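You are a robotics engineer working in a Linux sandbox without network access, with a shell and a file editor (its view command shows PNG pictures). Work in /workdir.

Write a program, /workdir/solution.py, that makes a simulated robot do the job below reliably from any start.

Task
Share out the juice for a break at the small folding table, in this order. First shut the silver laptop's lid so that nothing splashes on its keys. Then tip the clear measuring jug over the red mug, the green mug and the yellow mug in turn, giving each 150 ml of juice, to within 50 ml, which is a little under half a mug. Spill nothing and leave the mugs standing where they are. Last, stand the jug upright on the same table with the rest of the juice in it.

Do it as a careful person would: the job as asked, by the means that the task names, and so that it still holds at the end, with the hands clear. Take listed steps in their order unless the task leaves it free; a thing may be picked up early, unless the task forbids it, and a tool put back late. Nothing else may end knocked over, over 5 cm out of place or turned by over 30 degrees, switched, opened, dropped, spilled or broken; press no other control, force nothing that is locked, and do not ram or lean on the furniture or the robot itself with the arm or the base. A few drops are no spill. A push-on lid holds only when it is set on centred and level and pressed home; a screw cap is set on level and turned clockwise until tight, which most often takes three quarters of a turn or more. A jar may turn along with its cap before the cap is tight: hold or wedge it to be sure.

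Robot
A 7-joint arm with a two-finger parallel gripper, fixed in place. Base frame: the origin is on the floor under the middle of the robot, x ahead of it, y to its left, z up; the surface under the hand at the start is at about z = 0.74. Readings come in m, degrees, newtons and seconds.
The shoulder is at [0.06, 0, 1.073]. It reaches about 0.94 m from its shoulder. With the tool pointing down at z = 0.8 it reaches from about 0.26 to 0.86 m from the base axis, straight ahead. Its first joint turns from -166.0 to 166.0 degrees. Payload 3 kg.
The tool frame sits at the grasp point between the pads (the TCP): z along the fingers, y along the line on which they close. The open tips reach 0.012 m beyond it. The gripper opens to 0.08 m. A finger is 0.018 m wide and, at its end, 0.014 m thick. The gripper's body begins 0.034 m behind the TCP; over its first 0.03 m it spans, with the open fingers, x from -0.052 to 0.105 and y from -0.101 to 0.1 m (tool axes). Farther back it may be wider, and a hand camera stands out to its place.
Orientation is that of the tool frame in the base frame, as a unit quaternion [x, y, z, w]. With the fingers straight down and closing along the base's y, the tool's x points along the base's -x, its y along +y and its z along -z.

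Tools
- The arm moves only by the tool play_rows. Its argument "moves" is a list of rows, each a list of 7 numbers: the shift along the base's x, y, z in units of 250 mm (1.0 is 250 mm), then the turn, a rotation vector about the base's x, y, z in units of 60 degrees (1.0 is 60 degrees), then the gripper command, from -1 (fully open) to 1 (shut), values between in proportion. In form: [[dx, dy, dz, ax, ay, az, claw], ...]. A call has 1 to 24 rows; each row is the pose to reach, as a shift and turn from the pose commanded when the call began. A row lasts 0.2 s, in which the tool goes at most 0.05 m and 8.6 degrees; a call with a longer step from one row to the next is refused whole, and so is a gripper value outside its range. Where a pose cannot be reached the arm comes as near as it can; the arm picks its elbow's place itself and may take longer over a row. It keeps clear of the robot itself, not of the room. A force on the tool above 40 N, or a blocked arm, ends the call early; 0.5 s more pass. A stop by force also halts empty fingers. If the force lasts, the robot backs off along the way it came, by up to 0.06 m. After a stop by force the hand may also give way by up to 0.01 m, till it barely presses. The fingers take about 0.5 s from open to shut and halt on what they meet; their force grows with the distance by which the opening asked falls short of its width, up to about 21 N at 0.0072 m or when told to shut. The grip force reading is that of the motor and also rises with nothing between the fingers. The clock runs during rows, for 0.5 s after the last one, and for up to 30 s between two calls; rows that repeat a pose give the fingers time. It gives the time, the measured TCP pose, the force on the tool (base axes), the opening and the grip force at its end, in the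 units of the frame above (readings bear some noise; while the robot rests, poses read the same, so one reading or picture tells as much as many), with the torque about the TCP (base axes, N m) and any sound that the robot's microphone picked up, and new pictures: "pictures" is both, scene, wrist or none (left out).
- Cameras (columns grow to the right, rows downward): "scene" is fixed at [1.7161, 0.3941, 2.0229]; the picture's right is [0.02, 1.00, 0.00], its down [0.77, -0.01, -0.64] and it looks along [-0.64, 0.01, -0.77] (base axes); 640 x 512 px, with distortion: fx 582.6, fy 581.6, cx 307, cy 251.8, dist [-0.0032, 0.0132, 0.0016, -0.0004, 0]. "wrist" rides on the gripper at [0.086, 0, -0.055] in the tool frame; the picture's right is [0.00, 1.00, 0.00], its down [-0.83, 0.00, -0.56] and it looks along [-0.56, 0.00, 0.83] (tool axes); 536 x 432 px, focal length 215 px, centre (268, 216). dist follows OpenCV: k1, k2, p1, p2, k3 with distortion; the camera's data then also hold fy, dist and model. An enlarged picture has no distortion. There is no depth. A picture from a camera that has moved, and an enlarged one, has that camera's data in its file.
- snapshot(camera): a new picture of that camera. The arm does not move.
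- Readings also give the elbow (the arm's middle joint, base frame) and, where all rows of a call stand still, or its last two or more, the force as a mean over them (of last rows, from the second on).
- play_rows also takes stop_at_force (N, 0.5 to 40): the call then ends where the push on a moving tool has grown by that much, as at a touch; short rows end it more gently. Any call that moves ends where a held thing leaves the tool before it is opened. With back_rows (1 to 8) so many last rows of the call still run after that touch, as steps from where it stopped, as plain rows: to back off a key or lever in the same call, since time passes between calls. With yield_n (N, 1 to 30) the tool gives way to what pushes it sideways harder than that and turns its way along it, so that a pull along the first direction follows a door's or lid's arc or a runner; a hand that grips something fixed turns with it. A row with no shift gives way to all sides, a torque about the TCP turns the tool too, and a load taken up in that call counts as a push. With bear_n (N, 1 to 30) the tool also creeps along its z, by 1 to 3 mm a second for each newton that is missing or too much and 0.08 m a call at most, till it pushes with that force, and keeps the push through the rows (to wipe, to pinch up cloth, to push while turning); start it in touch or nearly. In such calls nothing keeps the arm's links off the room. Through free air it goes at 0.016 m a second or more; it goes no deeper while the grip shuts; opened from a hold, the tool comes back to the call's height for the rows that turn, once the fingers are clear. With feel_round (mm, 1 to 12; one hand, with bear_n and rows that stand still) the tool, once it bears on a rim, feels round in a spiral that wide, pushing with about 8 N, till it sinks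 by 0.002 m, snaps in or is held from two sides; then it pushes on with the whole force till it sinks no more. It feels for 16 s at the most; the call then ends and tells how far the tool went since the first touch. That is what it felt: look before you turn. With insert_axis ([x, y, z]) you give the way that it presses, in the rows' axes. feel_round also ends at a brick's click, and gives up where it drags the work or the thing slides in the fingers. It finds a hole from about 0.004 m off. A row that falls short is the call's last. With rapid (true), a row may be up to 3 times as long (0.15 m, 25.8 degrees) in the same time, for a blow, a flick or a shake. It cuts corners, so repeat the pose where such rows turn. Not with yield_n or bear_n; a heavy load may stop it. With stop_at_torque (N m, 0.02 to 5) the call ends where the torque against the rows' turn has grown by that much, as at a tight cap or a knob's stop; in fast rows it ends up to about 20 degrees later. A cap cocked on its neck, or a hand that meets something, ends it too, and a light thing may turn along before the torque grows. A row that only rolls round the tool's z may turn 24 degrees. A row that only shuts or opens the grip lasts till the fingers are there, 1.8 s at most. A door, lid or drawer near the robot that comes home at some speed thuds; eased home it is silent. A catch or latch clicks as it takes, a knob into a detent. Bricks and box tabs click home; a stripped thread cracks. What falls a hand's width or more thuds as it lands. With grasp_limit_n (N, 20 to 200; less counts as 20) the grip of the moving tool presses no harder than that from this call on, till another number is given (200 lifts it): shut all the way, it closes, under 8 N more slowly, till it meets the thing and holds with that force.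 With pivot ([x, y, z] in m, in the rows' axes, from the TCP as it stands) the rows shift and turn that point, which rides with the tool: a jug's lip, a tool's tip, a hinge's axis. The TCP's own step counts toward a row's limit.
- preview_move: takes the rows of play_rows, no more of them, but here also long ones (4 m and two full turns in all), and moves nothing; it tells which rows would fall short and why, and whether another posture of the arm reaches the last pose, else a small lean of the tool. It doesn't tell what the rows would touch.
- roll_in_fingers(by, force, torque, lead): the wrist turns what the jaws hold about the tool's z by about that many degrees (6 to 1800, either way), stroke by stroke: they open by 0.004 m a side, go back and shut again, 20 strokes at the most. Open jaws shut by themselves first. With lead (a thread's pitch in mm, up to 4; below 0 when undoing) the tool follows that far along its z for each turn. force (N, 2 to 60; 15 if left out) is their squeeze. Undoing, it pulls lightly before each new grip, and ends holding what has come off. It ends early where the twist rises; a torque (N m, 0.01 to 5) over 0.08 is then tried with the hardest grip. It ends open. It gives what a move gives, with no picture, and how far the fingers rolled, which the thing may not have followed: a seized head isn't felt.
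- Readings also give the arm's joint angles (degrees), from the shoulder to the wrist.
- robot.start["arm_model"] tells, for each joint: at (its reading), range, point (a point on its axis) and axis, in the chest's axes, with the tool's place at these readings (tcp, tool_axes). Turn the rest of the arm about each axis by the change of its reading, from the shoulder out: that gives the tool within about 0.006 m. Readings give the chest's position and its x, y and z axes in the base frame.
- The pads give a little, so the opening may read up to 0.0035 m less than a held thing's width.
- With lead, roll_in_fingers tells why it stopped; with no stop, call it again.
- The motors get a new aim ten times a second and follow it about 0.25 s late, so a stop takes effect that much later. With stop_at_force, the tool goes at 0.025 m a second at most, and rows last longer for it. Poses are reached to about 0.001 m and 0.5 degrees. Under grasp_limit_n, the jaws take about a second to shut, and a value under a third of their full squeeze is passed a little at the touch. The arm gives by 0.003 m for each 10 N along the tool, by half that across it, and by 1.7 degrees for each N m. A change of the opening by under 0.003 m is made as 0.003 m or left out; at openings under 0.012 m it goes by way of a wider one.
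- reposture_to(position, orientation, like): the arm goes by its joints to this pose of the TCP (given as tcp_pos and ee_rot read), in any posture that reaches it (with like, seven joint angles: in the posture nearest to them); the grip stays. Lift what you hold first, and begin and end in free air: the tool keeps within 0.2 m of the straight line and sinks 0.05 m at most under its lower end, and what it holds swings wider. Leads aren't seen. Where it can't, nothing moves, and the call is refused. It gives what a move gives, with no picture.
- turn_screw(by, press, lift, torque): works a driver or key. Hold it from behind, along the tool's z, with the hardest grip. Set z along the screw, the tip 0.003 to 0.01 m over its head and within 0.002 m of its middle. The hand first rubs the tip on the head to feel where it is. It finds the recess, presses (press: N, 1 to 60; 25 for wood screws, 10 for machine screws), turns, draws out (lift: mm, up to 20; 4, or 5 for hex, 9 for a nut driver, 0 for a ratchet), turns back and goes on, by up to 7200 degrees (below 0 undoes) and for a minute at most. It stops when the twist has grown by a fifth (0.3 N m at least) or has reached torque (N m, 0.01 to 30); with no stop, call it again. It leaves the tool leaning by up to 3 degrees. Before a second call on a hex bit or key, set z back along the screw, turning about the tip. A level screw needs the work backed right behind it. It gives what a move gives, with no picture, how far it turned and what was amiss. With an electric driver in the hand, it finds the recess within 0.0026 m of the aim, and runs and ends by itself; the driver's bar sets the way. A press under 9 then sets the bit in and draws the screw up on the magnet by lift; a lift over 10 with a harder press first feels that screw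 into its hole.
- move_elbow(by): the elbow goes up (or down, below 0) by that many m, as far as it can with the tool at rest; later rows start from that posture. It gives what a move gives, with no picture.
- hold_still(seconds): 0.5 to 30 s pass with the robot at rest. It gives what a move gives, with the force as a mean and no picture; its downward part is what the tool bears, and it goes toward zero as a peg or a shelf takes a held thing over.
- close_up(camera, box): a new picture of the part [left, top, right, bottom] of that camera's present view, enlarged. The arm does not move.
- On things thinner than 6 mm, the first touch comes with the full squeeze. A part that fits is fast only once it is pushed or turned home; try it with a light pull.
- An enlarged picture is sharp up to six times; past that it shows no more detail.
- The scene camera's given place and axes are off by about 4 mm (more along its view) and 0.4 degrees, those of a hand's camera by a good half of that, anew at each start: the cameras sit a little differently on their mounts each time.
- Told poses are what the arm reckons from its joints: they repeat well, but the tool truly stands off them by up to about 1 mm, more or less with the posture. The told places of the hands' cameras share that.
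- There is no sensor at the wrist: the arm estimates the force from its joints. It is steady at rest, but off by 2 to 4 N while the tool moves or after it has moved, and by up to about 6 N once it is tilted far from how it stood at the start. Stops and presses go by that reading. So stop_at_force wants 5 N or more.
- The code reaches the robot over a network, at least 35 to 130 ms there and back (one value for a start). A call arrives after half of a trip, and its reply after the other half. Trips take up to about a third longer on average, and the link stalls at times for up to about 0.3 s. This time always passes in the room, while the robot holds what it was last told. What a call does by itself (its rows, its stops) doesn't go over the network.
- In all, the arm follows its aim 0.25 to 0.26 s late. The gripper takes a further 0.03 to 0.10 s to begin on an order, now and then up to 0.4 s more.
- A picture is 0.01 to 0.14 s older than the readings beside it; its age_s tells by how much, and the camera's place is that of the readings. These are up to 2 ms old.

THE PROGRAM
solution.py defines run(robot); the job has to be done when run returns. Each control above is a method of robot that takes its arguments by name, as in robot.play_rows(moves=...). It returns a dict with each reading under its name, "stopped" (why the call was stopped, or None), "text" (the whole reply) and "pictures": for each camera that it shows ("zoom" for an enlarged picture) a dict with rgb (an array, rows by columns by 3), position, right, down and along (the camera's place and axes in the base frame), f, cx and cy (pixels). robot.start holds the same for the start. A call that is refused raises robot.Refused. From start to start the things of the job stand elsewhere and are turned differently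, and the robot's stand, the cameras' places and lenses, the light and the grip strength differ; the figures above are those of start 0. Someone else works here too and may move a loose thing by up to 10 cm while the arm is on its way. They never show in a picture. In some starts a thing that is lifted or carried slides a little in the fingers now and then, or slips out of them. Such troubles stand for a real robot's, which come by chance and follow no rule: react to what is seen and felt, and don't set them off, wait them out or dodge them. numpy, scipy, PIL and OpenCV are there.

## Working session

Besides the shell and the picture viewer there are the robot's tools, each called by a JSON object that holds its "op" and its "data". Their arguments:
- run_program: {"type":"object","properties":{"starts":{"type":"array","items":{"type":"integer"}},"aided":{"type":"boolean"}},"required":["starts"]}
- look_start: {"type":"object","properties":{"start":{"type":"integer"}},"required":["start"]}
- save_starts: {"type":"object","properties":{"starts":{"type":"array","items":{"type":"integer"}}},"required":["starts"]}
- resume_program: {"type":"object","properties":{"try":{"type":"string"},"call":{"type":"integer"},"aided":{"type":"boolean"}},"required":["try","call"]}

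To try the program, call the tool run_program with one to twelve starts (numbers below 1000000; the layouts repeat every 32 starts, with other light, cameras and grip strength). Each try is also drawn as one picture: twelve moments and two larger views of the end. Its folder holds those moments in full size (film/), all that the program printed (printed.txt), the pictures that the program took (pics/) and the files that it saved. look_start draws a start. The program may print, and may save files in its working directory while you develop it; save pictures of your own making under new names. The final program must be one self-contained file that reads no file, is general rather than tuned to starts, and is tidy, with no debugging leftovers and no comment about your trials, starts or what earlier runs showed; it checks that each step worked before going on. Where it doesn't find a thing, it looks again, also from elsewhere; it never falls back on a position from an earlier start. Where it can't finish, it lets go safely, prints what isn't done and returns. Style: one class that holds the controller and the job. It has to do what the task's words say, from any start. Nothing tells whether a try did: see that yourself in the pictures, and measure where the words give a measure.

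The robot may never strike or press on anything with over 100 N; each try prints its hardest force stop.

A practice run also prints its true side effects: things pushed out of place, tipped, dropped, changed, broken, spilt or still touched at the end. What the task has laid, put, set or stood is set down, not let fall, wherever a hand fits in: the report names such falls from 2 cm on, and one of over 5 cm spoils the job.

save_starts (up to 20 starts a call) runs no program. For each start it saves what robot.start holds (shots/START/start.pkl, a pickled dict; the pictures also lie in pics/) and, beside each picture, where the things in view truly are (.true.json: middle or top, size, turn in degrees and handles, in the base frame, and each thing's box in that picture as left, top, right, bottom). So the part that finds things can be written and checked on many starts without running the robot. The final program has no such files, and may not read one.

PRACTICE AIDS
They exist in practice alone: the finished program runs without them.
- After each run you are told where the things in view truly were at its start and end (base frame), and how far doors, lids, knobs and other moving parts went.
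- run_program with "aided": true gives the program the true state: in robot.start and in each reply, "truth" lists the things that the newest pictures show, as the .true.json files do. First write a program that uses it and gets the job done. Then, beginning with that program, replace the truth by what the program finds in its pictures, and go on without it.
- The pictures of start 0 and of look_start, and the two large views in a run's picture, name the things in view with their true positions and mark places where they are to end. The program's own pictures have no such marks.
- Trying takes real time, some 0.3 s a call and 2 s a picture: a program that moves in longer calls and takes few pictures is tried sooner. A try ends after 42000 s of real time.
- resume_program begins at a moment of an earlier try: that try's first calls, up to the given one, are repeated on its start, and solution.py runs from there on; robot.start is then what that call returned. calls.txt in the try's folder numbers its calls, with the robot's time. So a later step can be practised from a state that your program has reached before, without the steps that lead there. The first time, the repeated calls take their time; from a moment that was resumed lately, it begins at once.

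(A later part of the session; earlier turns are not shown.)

```bash
cd /workdir && ls && wc -l src/*.py dev.py solution.py && cat src/a_head.py src/b_arm.py
```

```text
__pycache__
build.py
dev.py
exp1.py
exp2.py
lib.py
meas.py
pics
rect.py
runs
shots
solution.py
src
src_011
src_012
src_016
start0
sub.py
t1.py
t10.py
t11.py
t12.py
t13.py
t14.py
t15.py
t2.py
t3.py
t4.py
t5.py
t6.py
t7.py
t8.py
t9.py
t_plan.py
tools_sheet.py
v
   256 src/a_head.py
   224 src/b_arm.py
   446 src/c_see.py
    86 src/d_plan.py
   375 src/e_job.py
    91 dev.py
  1480 solution.py
  2958 total
"""Shut the laptop, pour 150 ml of juice into each mug and stand the jug back on the table.

Poses are 4 x 4 matrices in the base frame; lengths are in m, volumes in ml and angles in
radians, except for the jug's tilt, which is in degrees.

The jug is held from above with one finger inside its rim and the other outside its handle:
a pinch on the sides of the handle alone cannot bear the twist of a full jug.
"""
import itertools

import cv2
import numpy as np
from scipy.ndimage import gaussian_filter1d, map_coordinates
from scipy.optimize import least_squares
from scipy.spatial import ConvexHull
from scipy.spatial.transform import Rotation

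# The job.
MUGS = ("red", "green", "yellow")
SERVING, TOLERANCE = 150.0, 50.0
TOP_UP_BELOW, TOP_UP_TO = 120.0, 138.0
TABLE_HEIGHT = 0.74

# Hue range (degrees), least saturation and least brightness of each colour.
COLOURS = {"red": (-15, 12, 0.38, 0.10), "green": (90, 155, 0.18, 0.06),
           "yellow": (40, 66, 0.42, 0.20), "juice": (19, 39, 0.19, 0.35),
           "juice in a mug": (17, 42, 0.5, 0.06)}

# A mug. Its glaze ends in a ring on top of the rim.
MUG_RADIUS, MUG_HEIGHT, MUG_GLAZE_RING = 0.039, 0.095, 0.0384
MUG_BORE, MUG_FLOOR = (0.0338, 0.036), 0.008
MUG_HANDLE_REACH, MUG_HANDLE_TOP = 0.078, 0.084
MENISCUS = 0.0028  # how far the juice stands above its rounded edge

# The jug, in its own frame: origin under its middle, x towards the handle, z up.
JUG_HEIGHT, JUG_FLOOR, JUG_WALL = 0.145, 0.003, 0.0018
JUG_BORE, JUG_TAPER = 0.0483, 0.0665
SPOUT_REACH, SPOUT_FOOT = 0.012, 0.105
LIP = np.array([-0.070, 0.0, JUG_HEIGHT])
HANDLE_SPINE = np.array([[63, 133.4], [70, 133.4], [77, 133.4], [84, 132.4], [90.8, 128.4],
                         [95.3, 120.4], [96.1, 110], [95.7, 95], [95.3, 80], [94.8, 65],
                         [94.3, 50], [93.7, 35]]) / 1000
HANDLE_HALF_WIDTH, HANDLE_HALF_DEPTH = 0.0118, 0.0057
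CELL = 0.002  # its inside is reckoned in cubes of this size

# The grip: the TCP in the jug's frame, the cant that lays the inner pad flat on the wall, and the
# width across wall and handle.
GRIP_POINT, GRIP_CANT, GRIP_WIDTH = np.array([0.0782, 0, 0.110]), np.radians(6), 0.0485
# The fingers close softly through these openings. The last one gives the full squeeze, yet does
# not let them snap shut and jerk the jug if it slips as it is lifted.
CLOSING = np.array([0.066, 0.060, 0.056, 0.052, 0.048, 0.044, 0.044, 0.039, 0.039])
LIFT_STAGE = 0.015  # the grip is checked this often, until the jug is well off the table
MOST_SLIDE = np.array([0.005, 0.010])  # sideways and down, before the jug is gripped anew

# The laptop, in the frame of its hinge: x towards the user, y along the hinge.
LAPTOP_DEPTH, LAPTOP_HALF_WIDTH = 0.215, 0.155
HINGE_HEIGHT, LID_FACE = 0.013, 0.007
LAPTOP_HEIGHT = HINGE_HEIGHT + LID_FACE

# The hand as balls (x, y, z, radius) in the tool frame.
HAND = np.array([[0, y, -0.062, 0.03] for y in (-0.075, -0.04, 0, 0.04, 0.075)]
                + [[0, y, -0.085, 0.033] for y in (-0.07, 0.07)]
                + [[0.086, 0, -0.06, 0.025], [-0.04, 0, -0.07, 0.025],
                   [0, 0, -0.13, 0.055], [0, 0, -0.21, 0.06]])
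# The straight edges of an open finger that the hand camera sees, as pairs of ends.
FINGER_EDGES = np.array([[[9, 39.6, 9.2], [9, 54.0, 9.2]], [[9, 54.0, 9.2], [9, 54.2, -5.9]],
                         [[9, 55.4, -6.6], [9, 66.1, -22.0]], [[9, 48.7, 8.7], [9, 48.9, -5.5]],
                         [[9, 39.7, -5.5], [9, 48.9, -5.5]], [[-9, 40.3, -5.3], [-9, 48.2, -5.3]],
                         [[-9, 48.0, -5.6], [-9, 55.1, -20.6]], [[9, 47.7, -6.3], [-9, 48.3, -5.4]]]) / 1000
FINGER_TIP, FULL_OPENING, EMPTY = 0.012, 0.08, 0.001
PALM_EDGE = np.array([0.02, 0, -0.036])  # hides all that lies behind it from the hand camera
OPEN, AJAR, SHUT = -1.0, -0.85, 1.0

# Motion: rows in a call, and the mean step of a row (m, radians) with and without the jug.
ROWS = 24
BRISK, GENTLE = (0.03, np.radians(5.3)), (0.02, np.radians(4.0))
ROOM_AROUND = 0.22

# Pouring: how far short of the brim the jug is tipped on its way in and the widest sweep from
# there (degrees), how far the juice still stands over the lip at the end of a brief pour, and the
# least drop from the lip to the mug's rim.
READY_MARGIN, MOST_SWEEP, HEAD, LEAST_DROP = 6.0, 25.0, 0.0088, 0.02
# The share of the pour's tilt in each row: up steadily, a short hold, and briskly back.
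POUR_PROFILE = np.interp(np.arange(1, ROWS + 1), [0, 1, 11, 13, 19, 20, 22, 23],
                         [0, 0.05, 0.92, 1, 1, 0.8, 0.15, 0])

X, Y, UP = np.eye(3)


def unit(v):
    return v / (np.linalg.norm(v, axis=-1, keepdims=True) + 1e-12)


def heading(angle):
    """The level unit vector(s) at this angle from x."""
    return np.stack([np.cos(angle), np.sin(angle), np.zeros_like(angle)], -1)


ROUND = heading(np.radians(np.arange(0, 360, 5)))


def grid(*axes):
    """All combinations of these values, one a row."""
    return np.stack(np.meshgrid(*axes), -1).reshape(-1, len(axes))


def bearing(v):
    return np.arctan2(v[..., 1], v[..., 0])


def wrap(angle):
    return (angle + np.pi) % (2 * np.pi) - np.pi


def ease(t):
    t = np.clip(t, 0.0, 1.0)
    return t * t * (3 - 2 * t)


def shift(v):
    """The pose(s) that shift by v."""
    v = np.asarray(v, float)
    pose = np.tile(np.eye(4), v.shape[:-1] + (1, 1))
    pose[..., :3, 3] = v
    return pose


def turn(axis, angle=1.0):
    """The pose(s) that turn by the rotation vector axis * angle."""
    v = np.asarray(angle, float)[..., None] * axis
    pose = shift(np.zeros_like(v))
    pose[..., :3, :3] = Rotation.from_rotvec(v.reshape(-1, 3)).as_matrix().reshape(v.shape + (3,))
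    return pose


def twist(start, end):
    """The rotation vector(s), in base axes, from one pose to another."""
    m = end[..., :3, :3] @ start[..., :3, :3].swapaxes(-1, -2)
    return Rotation.from_matrix(m.reshape(-1, 3, 3)).as_rotvec().reshape(m.shape[:-1])


def between(start, end, part):
    """The pose(s) that lie this part of the way from one pose to another."""
    pose = turn(twist(start, end), part) @ start
    pose[..., :3, 3] = start[..., :3, 3] + np.asarray(part)[..., None] * (end - start)[..., :3, 3]
    return pose


def place(pose, points):
    """Points (n, 3) of a frame, or of many frames, in base coordinates."""
    return points @ pose[..., :3, :3].swapaxes(-1, -2) + pose[..., None, :3, 3]


def hand_down(yaw):
    """The orientation with the fingers straight down and the tool's x at this bearing."""
    return turn(UP, yaw) @ turn(X, np.pi)


def jug_bore(z, azimuth=0.0):
    """The jug's inner radius at a height and an azimuth from the handle."""
    rise = np.clip((z - SPOUT_FOOT) / (JUG_HEIGHT - SPOUT_FOOT), 0, 1)
    spout = np.interp(np.abs(wrap(azimuth - np.pi)), np.radians([0, 4, 8, 14, 20, 28, 36, 44]),
                      [1, 0.95, 0.8, 0.54, 0.33, 0.14, 0.04, 0])
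    return JUG_BORE + JUG_TAPER * z + SPOUT_REACH * rise ** 2 * spout


def cone_volume(r0, r1, height):
    return 1e6 * np.pi * height * (r0 * r0 + r0 * r1 + r1 * r1) / 3


def jug_volume(level):
    return cone_volume(jug_bore(JUG_FLOOR), jug_bore(level), level - JUG_FLOOR)


def jug_level(volume):
    levels = np.linspace(JUG_FLOOR, JUG_HEIGHT, 30)
    return np.interp(volume, jug_volume(levels), levels)


def mug_bore(z):
    return np.interp(z, (MUG_FLOOR, MUG_HEIGHT), MUG_BORE)


def mug_volume(level):
    return cone_volume(MUG_BORE[0], mug_bore(level), level - MUG_FLOOR)


def camera_axes(pic):
    return np.array([pic["right"], pic["down"], pic["along"]])


def project(pic, points):
    """Pixel indices (column, row) of points; far outside for points behind the camera."""
    local = (points - pic["position"]) @ camera_axes(pic).T
    depth = np.maximum(local[..., 2], 1e-3)
    x, y = local[..., 0] / depth, local[..., 1] / depth
    if pic.get("dist") is not None:
        k1, k2, p1, p2, k3 = pic["dist"]
        r2 = np.minimum(x * x + y * y, 1.5)
        gain = 1 + r2 * (k1 + r2 * (k2 + r2 * k3))
        x, y = (x * gain + 2 * p1 * x * y + p2 * (r2 + 2 * x * x),
                y * gain + 2 * p2 * x * y + p1 * (r2 + 2 * y * y))
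    return np.stack([pic["cx"] - 0.5 + pic["f"] * x,
                     pic["cy"] - 0.5 + pic.get("fy", pic["f"]) * y], -1)


def sample(image, pixels):
    """The image's values at these pixel indices, zero outside it."""
    return map_coordinates(image, [pixels[..., 1], pixels[..., 0]], order=1)


def within(pic, pixels, border=0):
    height, width = pic["rgb"].shape[:2]
    return ((pixels >= border) & (pixels <= [width - 1 - border, height - 1 - border])).all(-1)


class JuiceRound:
    """The controller and the job. A step that cannot be done raises RuntimeError."""

    def __init__(self, robot):
        self.robot = robot
        self.reading = robot.start
        self.aim = self.measured_pose()
        self.claw = OPEN
        self.read_arm_model(robot.start)
        self.gains = {name: self.white_balance(pic)
                      for name, pic in robot.start["pictures"].items()}
        self.mount_error = np.zeros(3)
        told = self.carried(robot.start["pictures"]["wrist"], np.linalg.inv(self.aim))
        self.mount_error = self.fit_mount(self.developed(told, "wrist"))
        self.hand_camera = self.developed(told, "wrist")
        self.table = TABLE_HEIGHT
        self.places = {}         # thing -> the point on the table under its axis
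        self.handle_gaps = {}    # mug -> the angles from each of ROUND to where its handle may be
        self.jug_handle = 0.0    # its bearing
        self.room_pictures = [self.developed(robot.start["pictures"]["scene"], "scene")]
        self.on_table = [self.aim[:3, 3] * [1, 1, 0] + self.table * UP]  # points known to be on it
        self.laptop = None       # hinge x, y, yaw and the lid's angle
        self.home = None         # where the jug was first picked up
        self.hold = None         # the jug's pose in the tool frame while it is held
        self.juice = None        # what is left in the jug
        self.head = HEAD
        self.last_pour = None    # what it was to give, until it has been measured
        self.seen_in = {}        # thing -> the juice last seen in it
        self.served = dict.fromkeys(MUGS, 0.0)

        z, azimuth = np.meshgrid(np.linspace(0, JUG_HEIGHT, 25),
                                 np.radians([0, 40, 70, 95, 120, 145, 165, 180, 195, 215, 240,
                                             265, 290, 320]))
        radius = jug_bore(z, azimuth) + JUG_WALL
        self.jug_skin = (radius[..., None] * heading(azimuth) + z[..., None] * UP).reshape(-1, 3)
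        self.jug_skin = np.r_[self.jug_skin, np.insert(HANDLE_SPINE, 1, 0, axis=1) + 0.006 * X]
        cells = np.mgrid[-0.071:0.06:CELL, -0.059:0.06:CELL, JUG_FLOOR + CELL / 2:JUG_HEIGHT:CELL]
        cells = cells.reshape(3, -1).T
        self.jug_cells = cells[np.hypot(*cells[:, :2].T) < jug_bore(cells[:, 2], bearing(cells))]

    # ------------------------------------------------------------------ the arm's model

    def read_arm_model(self, start):
        model = start["arm_model"]
        chest = shift(start["chest position"])
        chest[:3, :3] = np.array(start["chest axes"]).T
        tool = shift(model["tcp"])
        tool[:3, :3] = np.array(model["tool_axes"]).T
        self.model_tool = chest @ tool
        self.model_joints = np.radians(model["at"])
        self.joint_points = place(chest, np.array(model["point"]))
        self.joint_axes = unit(np.array(model["axis"]) @ chest[:3, :3].T)
        self.joint_limits = np.radians(model["range"])
        self.joint_limits[3, 0] = max(self.joint_limits[3, 0], np.radians(36))  # a straight arm
        self.shoulder = self.joint_points[0] * [1, 1, 0]

    def joints(self):
        return np.radians(self.reading["joint angles"])

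    def measured_pose(self):
        pose = shift(self.reading["tcp_pos"])
        pose[:3, :3] = Rotation.from_quat(self.reading["ee_rot"]).as_matrix()
        return pose

    def forward(self, joints):
        """Tool poses and Jacobians for postures (n, 7)."""
        frame = shift(np.zeros((len(joints), 3)))
        points, axes = [], []
        for i, (point, axis) in enumerate(zip(self.joint_points, self.joint_axes)):
            points.append(frame[:, :3, :3] @ point + frame[:, :3, 3])
            axes.append(frame[:, :3, :3] @ axis)
            step = turn(axis, joints[:, i] - self.model_joints[i])
            step[:, :3, 3] = point - step[:, :3, :3] @ point
            frame = frame @ step
        tool = frame @ self.model_tool
        points, axes = np.stack(points, 1), np.stack(axes, 1)
        linear = np.cross(axes, tool[:, None, :3, 3] - points)
        return tool, np.concatenate([linear, 0.3 * axes], -1).swapaxes(1, 2)

    def solve(self, goals, joints, rounds):
        """Postures near the given ones for these tool poses, and how far they fall short."""
        low, high = self.joint_limits.T
        for left in range(rounds, -1, -1):
            tool, jac = self.forward(joints)
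            sines = np.cross(tool[:, :3, :3], goals[:, :3, :3], axis=1).sum(-1) / 2
            error = np.concatenate([goals[:, :3, 3] - tool[:, :3, 3], 0.3 * sines], -1)
            if not left:
                return joints, np.linalg.norm(error, axis=-1)
            inverse = jac.swapaxes(1, 2) @ np.linalg.inv(jac @ jac.swapaxes(1, 2) + 2e-4 * np.eye(6))
            wish = 0.3 * (np.clip(joints, low + 0.3, high - 0.3) - joints)
            wish[:, 2] -= 0.15 * joints[:, 2]
            wish *= left > 1
            step = wish + (inverse @ (error[..., None] - jac @ wish[..., None]))[..., 0]
            step /= np.maximum(1, np.abs(step).max(-1, keepdims=True) / 0.3)
            joints = np.clip(joints + step, low, high)

    def posture_for(self, goals):
        """Elbow-up postures for tool poses that point roughly down."""
        joints = np.tile(np.radians([0.0, 20, 0, 105, 0, 55, 0]), (len(goals), 1))
        joints[:, 0] = bearing(goals[:, :3, 3] - self.shoulder)
        roll = bearing(self.forward(joints)[0][:, :3, 0]) - bearing(goals[:, :3, 0])
        middle = self.joint_limits[6].mean()
        joints[:, 6] = middle + wrap(roll - middle)
        return self.solve(goals, joints, 12)[0]

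    def strain(self, paths, joints):
        """How hard paths (n, m, 4, 4) are on the arm from these postures; inf if it cannot."""
        postures, short = [], []
        for goals in paths.swapaxes(0, 1):
            joints, error = self.solve(goals, joints, 4)
            postures.append(joints)
            short.append(error)
        postures = np.array(postures)
        room = np.minimum(postures - self.joint_limits[:, 0], self.joint_limits[:, 1] - postures)
        room = np.degrees(room.min(0))
        travel = np.abs(np.diff(postures, axis=0)).max(-1).sum(0)
        cost = 3 * (np.maximum(0, 1 - room / 30) ** 2).sum(-1) + 0.3 * travel
        return np.where((np.max(short, 0) < 0.002) & (room.min(-1) > 3), cost, np.inf)

    # ------------------------------------------------------------------ what is in the way

    def floor(self, points, margin, snug=None):
        """The height of whatever stands within a margin of these points.

        The body of the mug named by snug, which has just been measured, gets a smaller one.
        """
        height = np.zeros(points.shape[:-1])
        for thing, foot in self.places.items():
            offsets = (points - foot)[..., :2]
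            distance = np.linalg.norm(offsets, axis=-1)
            if thing == "jug":
                own = JUG_HEIGHT * (distance < HANDLE_SPINE[:, 0].max() + margin) * (self.hold is None)
            else:
                gaps = self.handle_gaps.get(thing, np.zeros(len(ROUND)))
                gap = gaps[np.rint(bearing(offsets) / (2 * np.pi) * len(ROUND)).astype(int) % len(ROUND)]
                handle = (distance < MUG_HANDLE_REACH + margin) & (distance * gap < 0.007 + margin)
                body = distance < MUG_RADIUS + (0.004 if thing == snug else margin)
                own = np.maximum(MUG_HEIGHT * body, MUG_HANDLE_TOP * handle)
            height = np.maximum(height, own)
        return self.table + height

    def over_laptop(self, points, margin):
        """Whether these points lie over the shut laptop or within a margin of it."""
        x, y, yaw, _ = self.laptop
        local = place(turn(UP, -yaw), points - [x, y, 0]) - LAPTOP_DEPTH / 2 * X
        return (np.abs(local[..., :2]) < np.array([LAPTOP_DEPTH / 2, LAPTOP_HALF_WIDTH]) + margin).all(-1)

    def trespass(self, poses):
        """A cost for paths whose hand or jug leaves the room known to be free; inf if too far.

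        That room is what lies near the things on the table and between them and the robot.
        """
        balls = HAND
        if self.hold is not None:
            ends = place(self.hold, np.array([[0, 0, 0.02], [0, 0, 0.125]]))
            balls = np.r_[HAND, np.c_[ends, [0.06, 0.07]]]
        centres = place(poses, balls[:, :3])[..., :2]
        known = np.array([self.shoulder, *self.on_table, *self.places.values()])[:, :2]
        corners = known[ConvexHull(known, qhull_options="QJ").vertices]
        sides = np.roll(corners, -1, 0) - corners
        offsets = centres[..., None, :] - corners
        along = np.clip((offsets * sides).sum(-1) / ((sides * sides).sum(-1) + 1e-12), 0, 1)
        outside = (offsets[..., 0] * sides[:, 1] > offsets[..., 1] * sides[:, 0]).any(-1)
        beyond = np.linalg.norm(offsets - along[..., None] * sides, axis=-1).min(-1) * outside
        beyond = (beyond + balls[:, 3]).max((-1, -2))
        to_base = (np.linalg.norm(centres - self.shoulder[:2], axis=-1) - balls[:, 3]).min((-1, -2))
        cost = np.maximum(0, (beyond - 0.14) / 0.08) ** 2 + np.maximum(0, (0.22 - to_base) / 0.06) ** 2
        return np.where((beyond < ROOM_AROUND) & (to_base > 0.15), cost, np.inf)

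    # ------------------------------------------------------------------ moving

    def rows_for(self, poses):
        turns = twist(self.aim, poses)
        for before, now in zip(turns, turns[1:]):
            if np.linalg.norm(now - before) > np.pi:  # the turn has passed half a circle
                now -= 2 * np.pi * unit(now)
        shifts = (poses[:, :3, 3] - self.aim[:3, 3]) / 0.25
        return np.c_[shifts, np.degrees(turns) / 60, np.full(len(poses), self.claw)].tolist()

    def play(self, poses, **options):
        """Pass through these poses, one a row. Returns why the arm stopped early, or None."""
        for first in range(0, len(poses), ROWS):
            part = poses[first:first + ROWS]
            self.reading = self.robot.play_rows(moves=self.rows_for(part), **options)
            if self.reading["stopped"]:
                self.aim = self.measured_pose()
                return self.reading["stopped"]
            self.aim = part[-1]
        return None

    def glide(self, path, pace=None, **options):
        """Go through the poses of a path, starting and ending softly. Returns as play does."""
        pace = pace or (BRISK if self.hold is None else GENTLE)
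        path = np.concatenate([[self.aim], np.reshape(path, (-1, 4, 4))])
        shifts, twists = np.diff(path[:, :3, 3], axis=0), twist(path[:-1], path[1:])
        rows = np.maximum(np.linalg.norm(shifts, axis=-1) / pace[0],
                          np.linalg.norm(twists, axis=-1) / pace[1]) + 1e-6
        marks = np.r_[0, np.cumsum(rows)]
        calls = int(np.ceil(marks[-1] / ROWS))
        count = max(3, int(np.ceil(marks[-1] / calls)))
        for call in range(calls):
            at = (call + ease(np.arange(1, count + 1) / count)) / calls * marks[-1]
            index = np.clip(np.searchsorted(marks, at) - 1, 0, len(rows) - 1)
            poses = between(path[index], path[index + 1], (at - marks[index]) / rows[index])
            stopped = self.play(poses, **options)
            if stopped:
                return stopped
        return None

    def move(self, path, pace=None):
        """Glide through what should be free air."""
        stopped = self.glide(path, pace)
        if stopped:
            raise RuntimeError(f"the arm {stopped}")

    def grip(self, *claws):
        """Stand still while the fingers follow these commands, one a row."""
        self.claw = claws[-1]
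        self.reading = self.robot.play_rows(moves=[[0] * 6 + [float(claw)] for claw in claws])
        if self.reading["stopped"]:
            self.aim = self.measured_pose()

    def reachable(self, path):
        """The arm's own word on whether it can go through these poses from where it is."""
        picks = np.unique(np.linspace(0, len(path) - 1, ROWS).round().astype(int))
        try:
            answer = self.robot.preview_move(moves=self.rows_for(path[picks]))
        except self.robot.Refused:
            return False
        return "would fall short" not in answer

    def route(self, goal):
        """A path to the goal that swings round the base and winds the wrist the way it can go."""
        t = np.linspace(0, 1, 17)[1:]
        start, end = self.aim[:3, 3] - self.shoulder, goal[:3, 3] - self.shoulder
        swing = wrap(bearing(end) - bearing(start))
        radius = np.hypot(*start[:2]) * (1 - t) + np.hypot(*end[:2]) * t
        track = self.shoulder + radius[:, None] * heading(bearing(start) + swing * t)
        track[:, 2] = start[2] + (end[2] - start[2]) * ease(2 * t - (end[2] < start[2]))
        yaw = wrap(bearing(goal[:3, 0]) - bearing(self.aim[:3, 0]))
        lean = twist(self.aim, turn(UP, -yaw) @ goal)
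        paths = np.array([turn(UP, (yaw + laps * 2 * np.pi) * t) @ turn(lean, t) @ self.aim
                          for laps in (0, -np.sign(yaw))])
        paths[:, :, :3, 3] = track
        cost = self.strain(paths, np.array([self.joints()] * 2))
        return paths[cost.argmin()] if np.isfinite(cost.min()) else None

    def go_to_best(self, paths, cost):
        """Go to the start of the cheapest of these paths that the arm can follow; its index."""
        for index in np.argsort(cost)[:12]:
            if not np.isfinite(cost[index]):
                break
            route = self.route(paths[index, 0])
            if route is not None and self.reachable(np.concatenate([route[1::2], paths[index, 1:]])):
                self.move(route)
                return index
        return None

    def effort(self, paths):
        """The cost of getting to the start of each path and following it."""
        joints = self.posture_for(paths[:, 0])
        travel = np.abs(joints - self.joints()).max(-1)
        return self.strain(paths, joints) + self.trespass(paths) + 0.25 * travel
```

```bash
cd /workdir && cat src/e_job.py
```

```text
    # ------------------------------------------------------------------ finding things

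    def middle(self):
        """The middle of the things found so far, on the table."""
        return np.r_[np.median(list(self.places.values()), 0)[:2], self.table]

    def overview(self, side=0.0):
        """Pictures of the table from the hand, high above it, and from the room."""
        self.look_at(self.middle(), 0.2, 0.52, 0.2, side)
        return [self.snapshot("wrist"), self.snapshot("scene")]

    def survey(self):
        """Find the mugs, the jug and the laptop."""
        pics = [self.developed(pic, name) for name, pic in self.robot.start["pictures"].items()]
        for span in (1.0, 0.6):
            for mug in MUGS:
                centre = self.middle() if span < 1 and self.places else self.shoulder
                self.places.update((mug, near) for near in self.spot(mug, pics, centre, span)[:1])
            if not self.places:
                self.places["jug"] = self.on_table[0]
            if span == 1:
                pics = self.overview()
        self.places["jug"] = next(iter(self.spot("jug", pics, self.middle(), 0.5)), self.middle())
        self.laptop = self.search_laptop(pics, self.middle())[0]
        for mug in MUGS:
            self.find(mug)
        self.table = np.median([foot[2] for foot in self.on_table[1:]])
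        for foot in self.places.values():
            foot[2] = self.table

    def find(self, thing):
        """Measure a mug or the jug where it was last seen, else look all over the table for it."""
        measure = self.measure_jug if thing == "jug" else lambda near: self.measure_mug(thing, near)
        if thing in self.places and measure(self.places[thing]):
            return
        for side in (0.0, 0.18, -0.18):
            if any(measure(near) for near in self.spot(thing, self.overview(side), self.middle(), 0.6)[:3]):
                return
        raise RuntimeError(f"the {thing if thing == 'jug' else thing + ' mug'} was not found")

    def measure_mug(self, mug, near, sides=(0.0, 0.04, -0.04)):
        """Look into a mug that stands at or near a point. Returns whether it was there."""
        height, back = (0.26, 0.11) if self.last_pour else (0.3, 0.04)  # a level shows best aslant
        for side in sides:
            near = np.r_[near[:2], self.table]
            if not self.look_at(near, 0.045, height, back, side):
                continue
            pic = self.close_up(near + 0.06 * UP, 0.085)
            foot = self.fit_mug(mug, pic, near)
            if foot is None:
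                others = self.spot(mug, [self.snapshot("wrist")], near, 0.15)
                if not len(others):
                    return False
                near = others[0]
                continue
            gaps = self.mug_handle(mug, pic, foot)
            if gaps.any() or np.linalg.norm(foot - self.places.get(mug, 0)) > 0.008:
                self.handle_gaps[mug] = gaps
            self.places[mug] = np.r_[foot[:2], self.table]
            self.on_table.append(foot)
            self.seen_in[mug] = self.mug_content(pic, foot)
            return True
        return False

    def measure_jug(self, near):
        """Look at the jug, at or near a point, from several sides. Returns whether it was there."""
        pics, near = [], np.r_[near[:2], self.table]
        for back, side in ((0.05, 0.08), (0.05, -0.08), (0.12, 0.0), (0.0, 0.0), (0.0, 0.11), (0.0, -0.11)):
            if not self.look_at(near, 0.1, 0.36, back, side):
                continue
            pic = self.close_up(near + 0.08 * UP, 0.13)
            found = self.fit_juice([pic], near)
            if found is None:
                others = self.spot("jug", [self.snapshot("wrist")], near, 0.15)
                if not len(others):
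                    return False
                near, pics = others[0], []
                continue
            pics = [*pics[-2:], pic] if np.linalg.norm(found[0] - near) < 0.008 else [pic]
            near = found[0]
            found = self.fit_juice(pics, near) if len(pics) > 1 else None
            if found:
                self.places["jug"], self.jug_handle, lead = self.fit_jug_handle(pics, found[0])
                self.seen_in["jug"] = found[1]
                if lead > 0.05:
                    self.on_table.append(self.places["jug"])
                    return True
        return False

    def find_laptop(self):
        """Measure the laptop from two sides; search anew while it is not where it was thought."""
        for side in (0.0, 0.18, -0.18, 0.0):
            middle = self.laptop_corners(self.laptop[None])[0, 4:].mean(0) * [1, 1, 0] + self.table * UP
            pics = []
            for aside in (0.1, -0.1):
                self.look_at(middle, 0.19, 0.42, 0.22, aside)
                pics.append(self.snapshot("wrist"))
            guesses = self.laptop + np.random.default_rng(0).normal(size=(80, 4)) * [0.02, 0.02, 0.1, 0.1]
            self.laptop, score = self.refine_laptops(guesses, pics, ((3, 0.008, 20), (1, 0.002, 5), (0, 0.0007, 1)))
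            if score > 0.4:
                self.on_table += list(self.laptop_corners(self.laptop[None])[0, 4:])
                return
            self.laptop = self.search_laptop(self.overview(side), self.middle())[0]
        raise RuntimeError("the laptop was not found")

    # ------------------------------------------------------------------ the laptop's lid

    def lid_paths(self):
        """Arcs on which the shut fingers can press the lid down, and their costs."""
        x, y, yaw, angle = self.laptop
        hinge, front, across = np.array([x, y, self.table + HINGE_HEIGHT]), heading(yaw), heading(yaw + np.pi / 2)
        radius, aside, roll, lean = (grid.ravel() for grid in np.meshgrid(
            (0.185, 0.15), (0, -0.05, 0.05, -0.1, 0.1), np.radians(np.arange(-90, 91, 30)), np.radians([0, 14, 28])))
        angles = np.r_[angle + 0.15, np.linspace(angle + 0.15, 0, 8)][:, None]
        tips = (hinge + aside[:, None, None] * across + (LID_FACE + FINGER_TIP) * UP
                + radius[:, None, None] * (np.cos(angles) * front + np.sin(angles) * UP))
        tips[:, 0, 2] += 0.07
        outward = unit((tips[:, -1] - self.shoulder) * [1, 1, 0])
        paths = shift(tips) @ (turn(np.cross(outward, UP), lean) @ hand_down(bearing(-outward) + roll))[:, None]
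        balls = place(paths, HAND[:, :3])
        gap = (balls[..., 2] - HAND[:, 3] - np.maximum(self.floor(balls, 0.055), self.table + 0.03)).min((1, 2))
        cost = self.effort(paths) + 5 * np.abs(aside) + 30 * (0.185 - radius) + 60 * np.maximum(0, 0.03 - gap)
        return paths, np.where(gap > 0.005, cost, np.inf)

    def shut_laptop(self):
        for _ in range(4):
            self.find_laptop()
            if self.laptop[3] < np.radians(3):
                return
            paths, cost = self.lid_paths()
            self.claw = SHUT
            index = self.go_to_best(paths, cost)
            if index is None:
                raise RuntimeError("the laptop's lid is out of reach")
            path = paths[index]
            self.move(path[1])
            stopped = self.glide(path[2:], (0.008, 1.0))
            for _ in range(10):
                before = self.reading["tcp_pos"][2]
                stopped = stopped or self.glide(shift(-0.004 * UP) @ self.aim, (0.0006, 1.0))
                sunk, above = before - self.reading["tcp_pos"][2], self.reading["tcp_pos"][2] - path[-1, 2, 3]
                if stopped or above < -0.008 or (sunk < 0.0008 and above < 0.005):
                    break
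            self.move(shift((path[0, 2, 3] - self.aim[2, 3]) * UP) @ self.aim)
            self.claw = OPEN
            self.laptop[3] = 0.0
        raise RuntimeError("the laptop's lid does not stay shut")

    # ------------------------------------------------------------------ holding the jug

    def jug_pose(self):
        return shift(self.places["jug"]) @ turn(UP, self.jug_handle)

    def jug_is_there(self):
        """Whether the hand camera shows the juice's surface where it is thought to be."""
        pic = self.snapshot("wrist")
        found = self.fit_juice([pic], self.places["jug"])
        if found is None:
            return False
        seen, expected = (foot + jug_level(juice) * UP
                          for foot, juice in (found, (self.places["jug"], self.seen_in["jug"])))
        return np.linalg.norm(np.cross(seen - expected, unit(expected - pic["position"]))) < 0.006

    def jug_is_gripped(self):
        return abs(self.reading["grip_width"] - GRIP_WIDTH) < 0.002

    def hold_is_sound(self):
        """See how the jug now hangs. Returns whether it has not slid far in the fingers."""
        if self.reading["grip_width"] < EMPTY:
            raise RuntimeError("the jug has slipped out of the fingers")
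        if self.reading["grip_width"] < GRIP_WIDTH / 2:  # they have only its wall left
            off_wall = np.linalg.inv(self.hold)[0, 3] - jug_bore(GRIP_POINT[2])
            self.hold = self.hold @ shift(off_wall * X)
        tool, before = self.measured_pose(), np.linalg.inv(self.hold)[:3, 3]
        jug, support = self.fit_held_jug(self.snapshot("wrist"), tool @ self.hold, before)
        if support < 0.45:
            return False
        seen = np.linalg.inv(tool) @ jug
        has_slid = np.linalg.norm(np.linalg.inv(seen)[:3, 3] - before) > 0.003
        self.hold = between(self.hold, seen, 0.9 if has_slid else 0.3)
        slide = np.linalg.inv(self.hold)[1:3, 3] - GRIP_POINT[1:]
        return self.jug_is_gripped() and np.linalg.norm(slide / MOST_SLIDE) < 1

    def let_jug_down(self, lowest):
        """Lower the hand towards a pose until the table bears the jug, and let go."""
        for force in (6, 10):
            self.glide(lowest, (0.003, 1.0), stop_at_force=force)
            if (self.measured_pose() @ self.hold)[2, 3] < self.table + 0.004:
                break
        self.grip(AJAR, AJAR)
        self.hold = None

    def lift_jug(self):
        """Grip the jug and lift it. If it does not come along, let go of it and return False."""
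        self.grip(*(SHUT - 2 * CLOSING / FULL_OPENING))
        grasp = self.aim
        if self.jug_is_gripped():
            self.hold = np.linalg.inv(self.measured_pose()) @ self.jug_pose()
            stages = shift(np.outer(LIFT_STAGE * np.arange(1, 6), UP)) @ grasp
            if all(not self.glide(stage, (0.004, 1.0)) and self.hold_is_sound() for stage in stages):
                self.move(shift((self.carry_height() - self.table) * UP) @ grasp, (0.008, 1.0))
                self.claw = SHUT
                return True
            if self.reading["grip_width"] > CLOSING[-1] + 0.001:
                self.let_jug_down(grasp)
        self.grip(AJAR, AJAR)
        self.hold = None
        return False

    def pick_up_jug(self):
        for _ in range(6):
            self.find("jug")
            if self.home is None:
                self.home, self.juice = self.places["jug"], self.seen_in["jug"]
            grasps, cost = self.grasp_options()
            paths = shift(np.outer([0.11, 0.055, 0, 0.125], UP)) @ grasps[:, None]
            self.claw = AJAR
            index = self.go_to_best(paths, cost + self.effort(paths))
            if index is None:
                raise RuntimeError("the jug's handle is out of reach")
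            above, near, grasp, _ = paths[index]
            if not self.jug_is_there():
                continue
            self.move(near)
            if self.jug_is_there():
                self.glide(grasp, (0.005, 1.0), stop_at_force=8)
            if self.aim[2, 3] < grasp[2, 3] + 0.003 and self.lift_jug():
                return
            self.move(above)
        raise RuntimeError("the jug could not be picked up")

    def holds_jug_well(self):
        """Whether the jug is in the hand. One that has slid too far is set down first."""
        if self.hold is not None and not self.hold_is_sound():
            self.stand_jug()
        return self.hold is not None

    def stand_jug(self):
        """Set the jug down near where it stood, towards the mugs rather than the table's edge."""
        for mug in self.moved_mugs():
            self.find(mug)
        inward = unit((self.middle() - self.home) * [1, 1, 0])
        handle, step = grid(bearing(ROUND[::3]), (0.03, 0.015, 0.0, 0.06, 0.1, 0.15)).T
        feet = self.home + step[:, None] * inward
        heights = shift(np.outer([self.carry_height() - self.table, 0.025, -0.008], UP))
        jugs = heights @ (shift(feet) @ turn(UP, handle))[:, None]
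        skin = place(jugs[:, -1], self.jug_skin)
        free = ((self.floor(skin, 0.015) == self.table) & ~self.over_laptop(skin, 0.015)).all(-1)
        paths = jugs @ np.linalg.inv(self.hold)
        cost = self.effort(paths) + 40 * np.abs(step - 0.03)
        index = self.go_to_best(paths, np.where(free, cost, np.inf))
        if index is None:
            raise RuntimeError("no place for the jug is in reach")
        for _ in range(2):
            self.hold_is_sound()
            above, near, lowest = jugs[index] @ np.linalg.inv(self.hold)
            if not self.glide(near, (0.015, 0.05)):
                self.let_jug_down(lowest)
                self.places["jug"], self.jug_handle = feet[index], handle[index]
                self.seen_in["jug"] = self.juice
                self.move(above, (0.012, 1.0))
                return
        raise RuntimeError("something is in the way of the jug")

    def put_jug_back(self):
        if self.hold is not None:
            self.stand_jug()
        if not self.jug_is_there():
            self.find("jug")

    # ------------------------------------------------------------------ pouring

    def pour(self, mug, amount):
        """Tip about this much into a mug, unless a mug or the hold has shifted on the way there."""
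        ready, peak = self.tilts_for(self.juice, amount)
        way, roll, paths, gaps, cost = self.pour_options(mug, ready, peak)
        index = self.go_to_best(paths, cost + self.effort(paths))
        if index is None:
            raise RuntimeError(f"the {mug} mug is out of reach")
        tilts = ready + (self.tilts_for(self.juice, amount, roll[index])[1] - ready) * POUR_PROFILE
        gap = np.interp(tilts, np.linspace(ready, peak + 1, 4), gaps[index])
        lips = self.places[mug] + (MUG_HEIGHT + gap[:, None]) * UP

        # From here on the jug's poses are fixed, and the hand makes up for how it hangs.
        way_in = paths[index, :-3] @ self.hold
        pouring = self.tipped(lips, way[index], tilts, roll[index]) @ self.hold
        if not self.hold_is_sound():
            return
        hold = self.hold
        if not self.glide(way_in @ np.linalg.inv(hold)) and self.hold_is_sound():
            rows = pouring @ np.linalg.inv(between(hold, self.hold, ease(np.arange(1, ROWS + 1) / 4)))
            if not self.moved_mugs():
                stopped, self.last_pour = self.play(rows), amount
                if not stopped:
                    self.play(rows[[-1] * 3])  # the last drops fall into the mug
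        way_in = way_in @ np.linalg.inv(self.hold)
        reached = np.linalg.norm(way_in - self.aim, axis=(1, 2)).argmin()
        self.move(way_in[reached::-1])

    def take_stock(self, mug):
        """Book what the last pour gave a mug, looking again if that comes as a surprise."""
        self.find(mug)
        readings = [self.seen_in[mug]]
        if readings[0] is None or abs(readings[0] - SERVING) > TOLERANCE / 2:
            readings += [self.seen_in[mug] for side in (0.04, -0.04)
                         if self.measure_mug(mug, self.places[mug], [side])]
        readings = [reading for reading in readings if reading is not None]
        if not readings:
            raise RuntimeError(f"the juice in the {mug} mug cannot be measured")
        given = max(np.median(readings) - self.served[mug], 0)
        self.served[mug] += given
        self.juice -= given
        self.head += np.clip(3e-5 * (self.last_pour - given), -0.0015, 0.0015)
        self.last_pour = None

    def serve(self, mug):
        for _ in range(14):
            held = self.holds_jug_well()
            if self.last_pour:
                self.take_stock(mug)
                if self.served[mug] >= TOP_UP_BELOW:
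                    return
            elif not held:
                self.pick_up_jug()
            else:
                for other in sorted(self.moved_mugs() - {mug}) + [mug]:
                    self.find(other)
                if self.holds_jug_well():
                    self.pour(mug, (TOP_UP_TO if self.served[mug] else SERVING) - self.served[mug])
        raise RuntimeError(f"the {mug} mug could not be filled")

    # ------------------------------------------------------------------ the whole job

    def recover(self):
        """Rise clear of the table, and set the jug down if it is still held."""
        self.grip(self.claw)
        if self.reading["grip_width"] < EMPTY:
            self.hold = None
        elif self.hold is None:
            self.grip(min(self.claw, AJAR), min(self.claw, AJAR))
        self.move(shift(max(self.table + 0.24 - self.aim[2, 3], 0.01) * UP) @ self.aim)
        if self.hold is not None:
            self.stand_jug()
        self.grip(OPEN, OPEN)

    def succeeds(self, action, *arguments):
        try:
            action(*arguments)
        except (RuntimeError, self.robot.Refused) as trouble:
            print(f"Trouble: {trouble}.")
            return False
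        return True

    def attempt(self, *step):
        """Try a step of the job a few times. Returns whether it was done."""
        for _ in range(3):
            if self.succeeds(*step):
                return True
            self.succeeds(self.recover)
        return False

    def run(self):
        steps = [("find the things on the table", self.survey), ("shut the laptop", self.shut_laptop),
                 *[(f"fill the {mug} mug", self.serve, mug) for mug in MUGS],
                 ("stand the jug on the table", self.put_jug_back)]
        while steps and self.attempt(*steps[0][1:]):
            steps.pop(0)
        for mug, amount in self.served.items():
            note = "" if abs(amount - SERVING) <= TOLERANCE else ", which is not what was asked"
            print(f"The {mug} mug holds about {amount:.0f} ml{note}.")
        print("Not done: " + "; ".join(step[0] for step in steps) if steps else "All steps are done.")


def run(robot):
    JuiceRound(robot).run()
```

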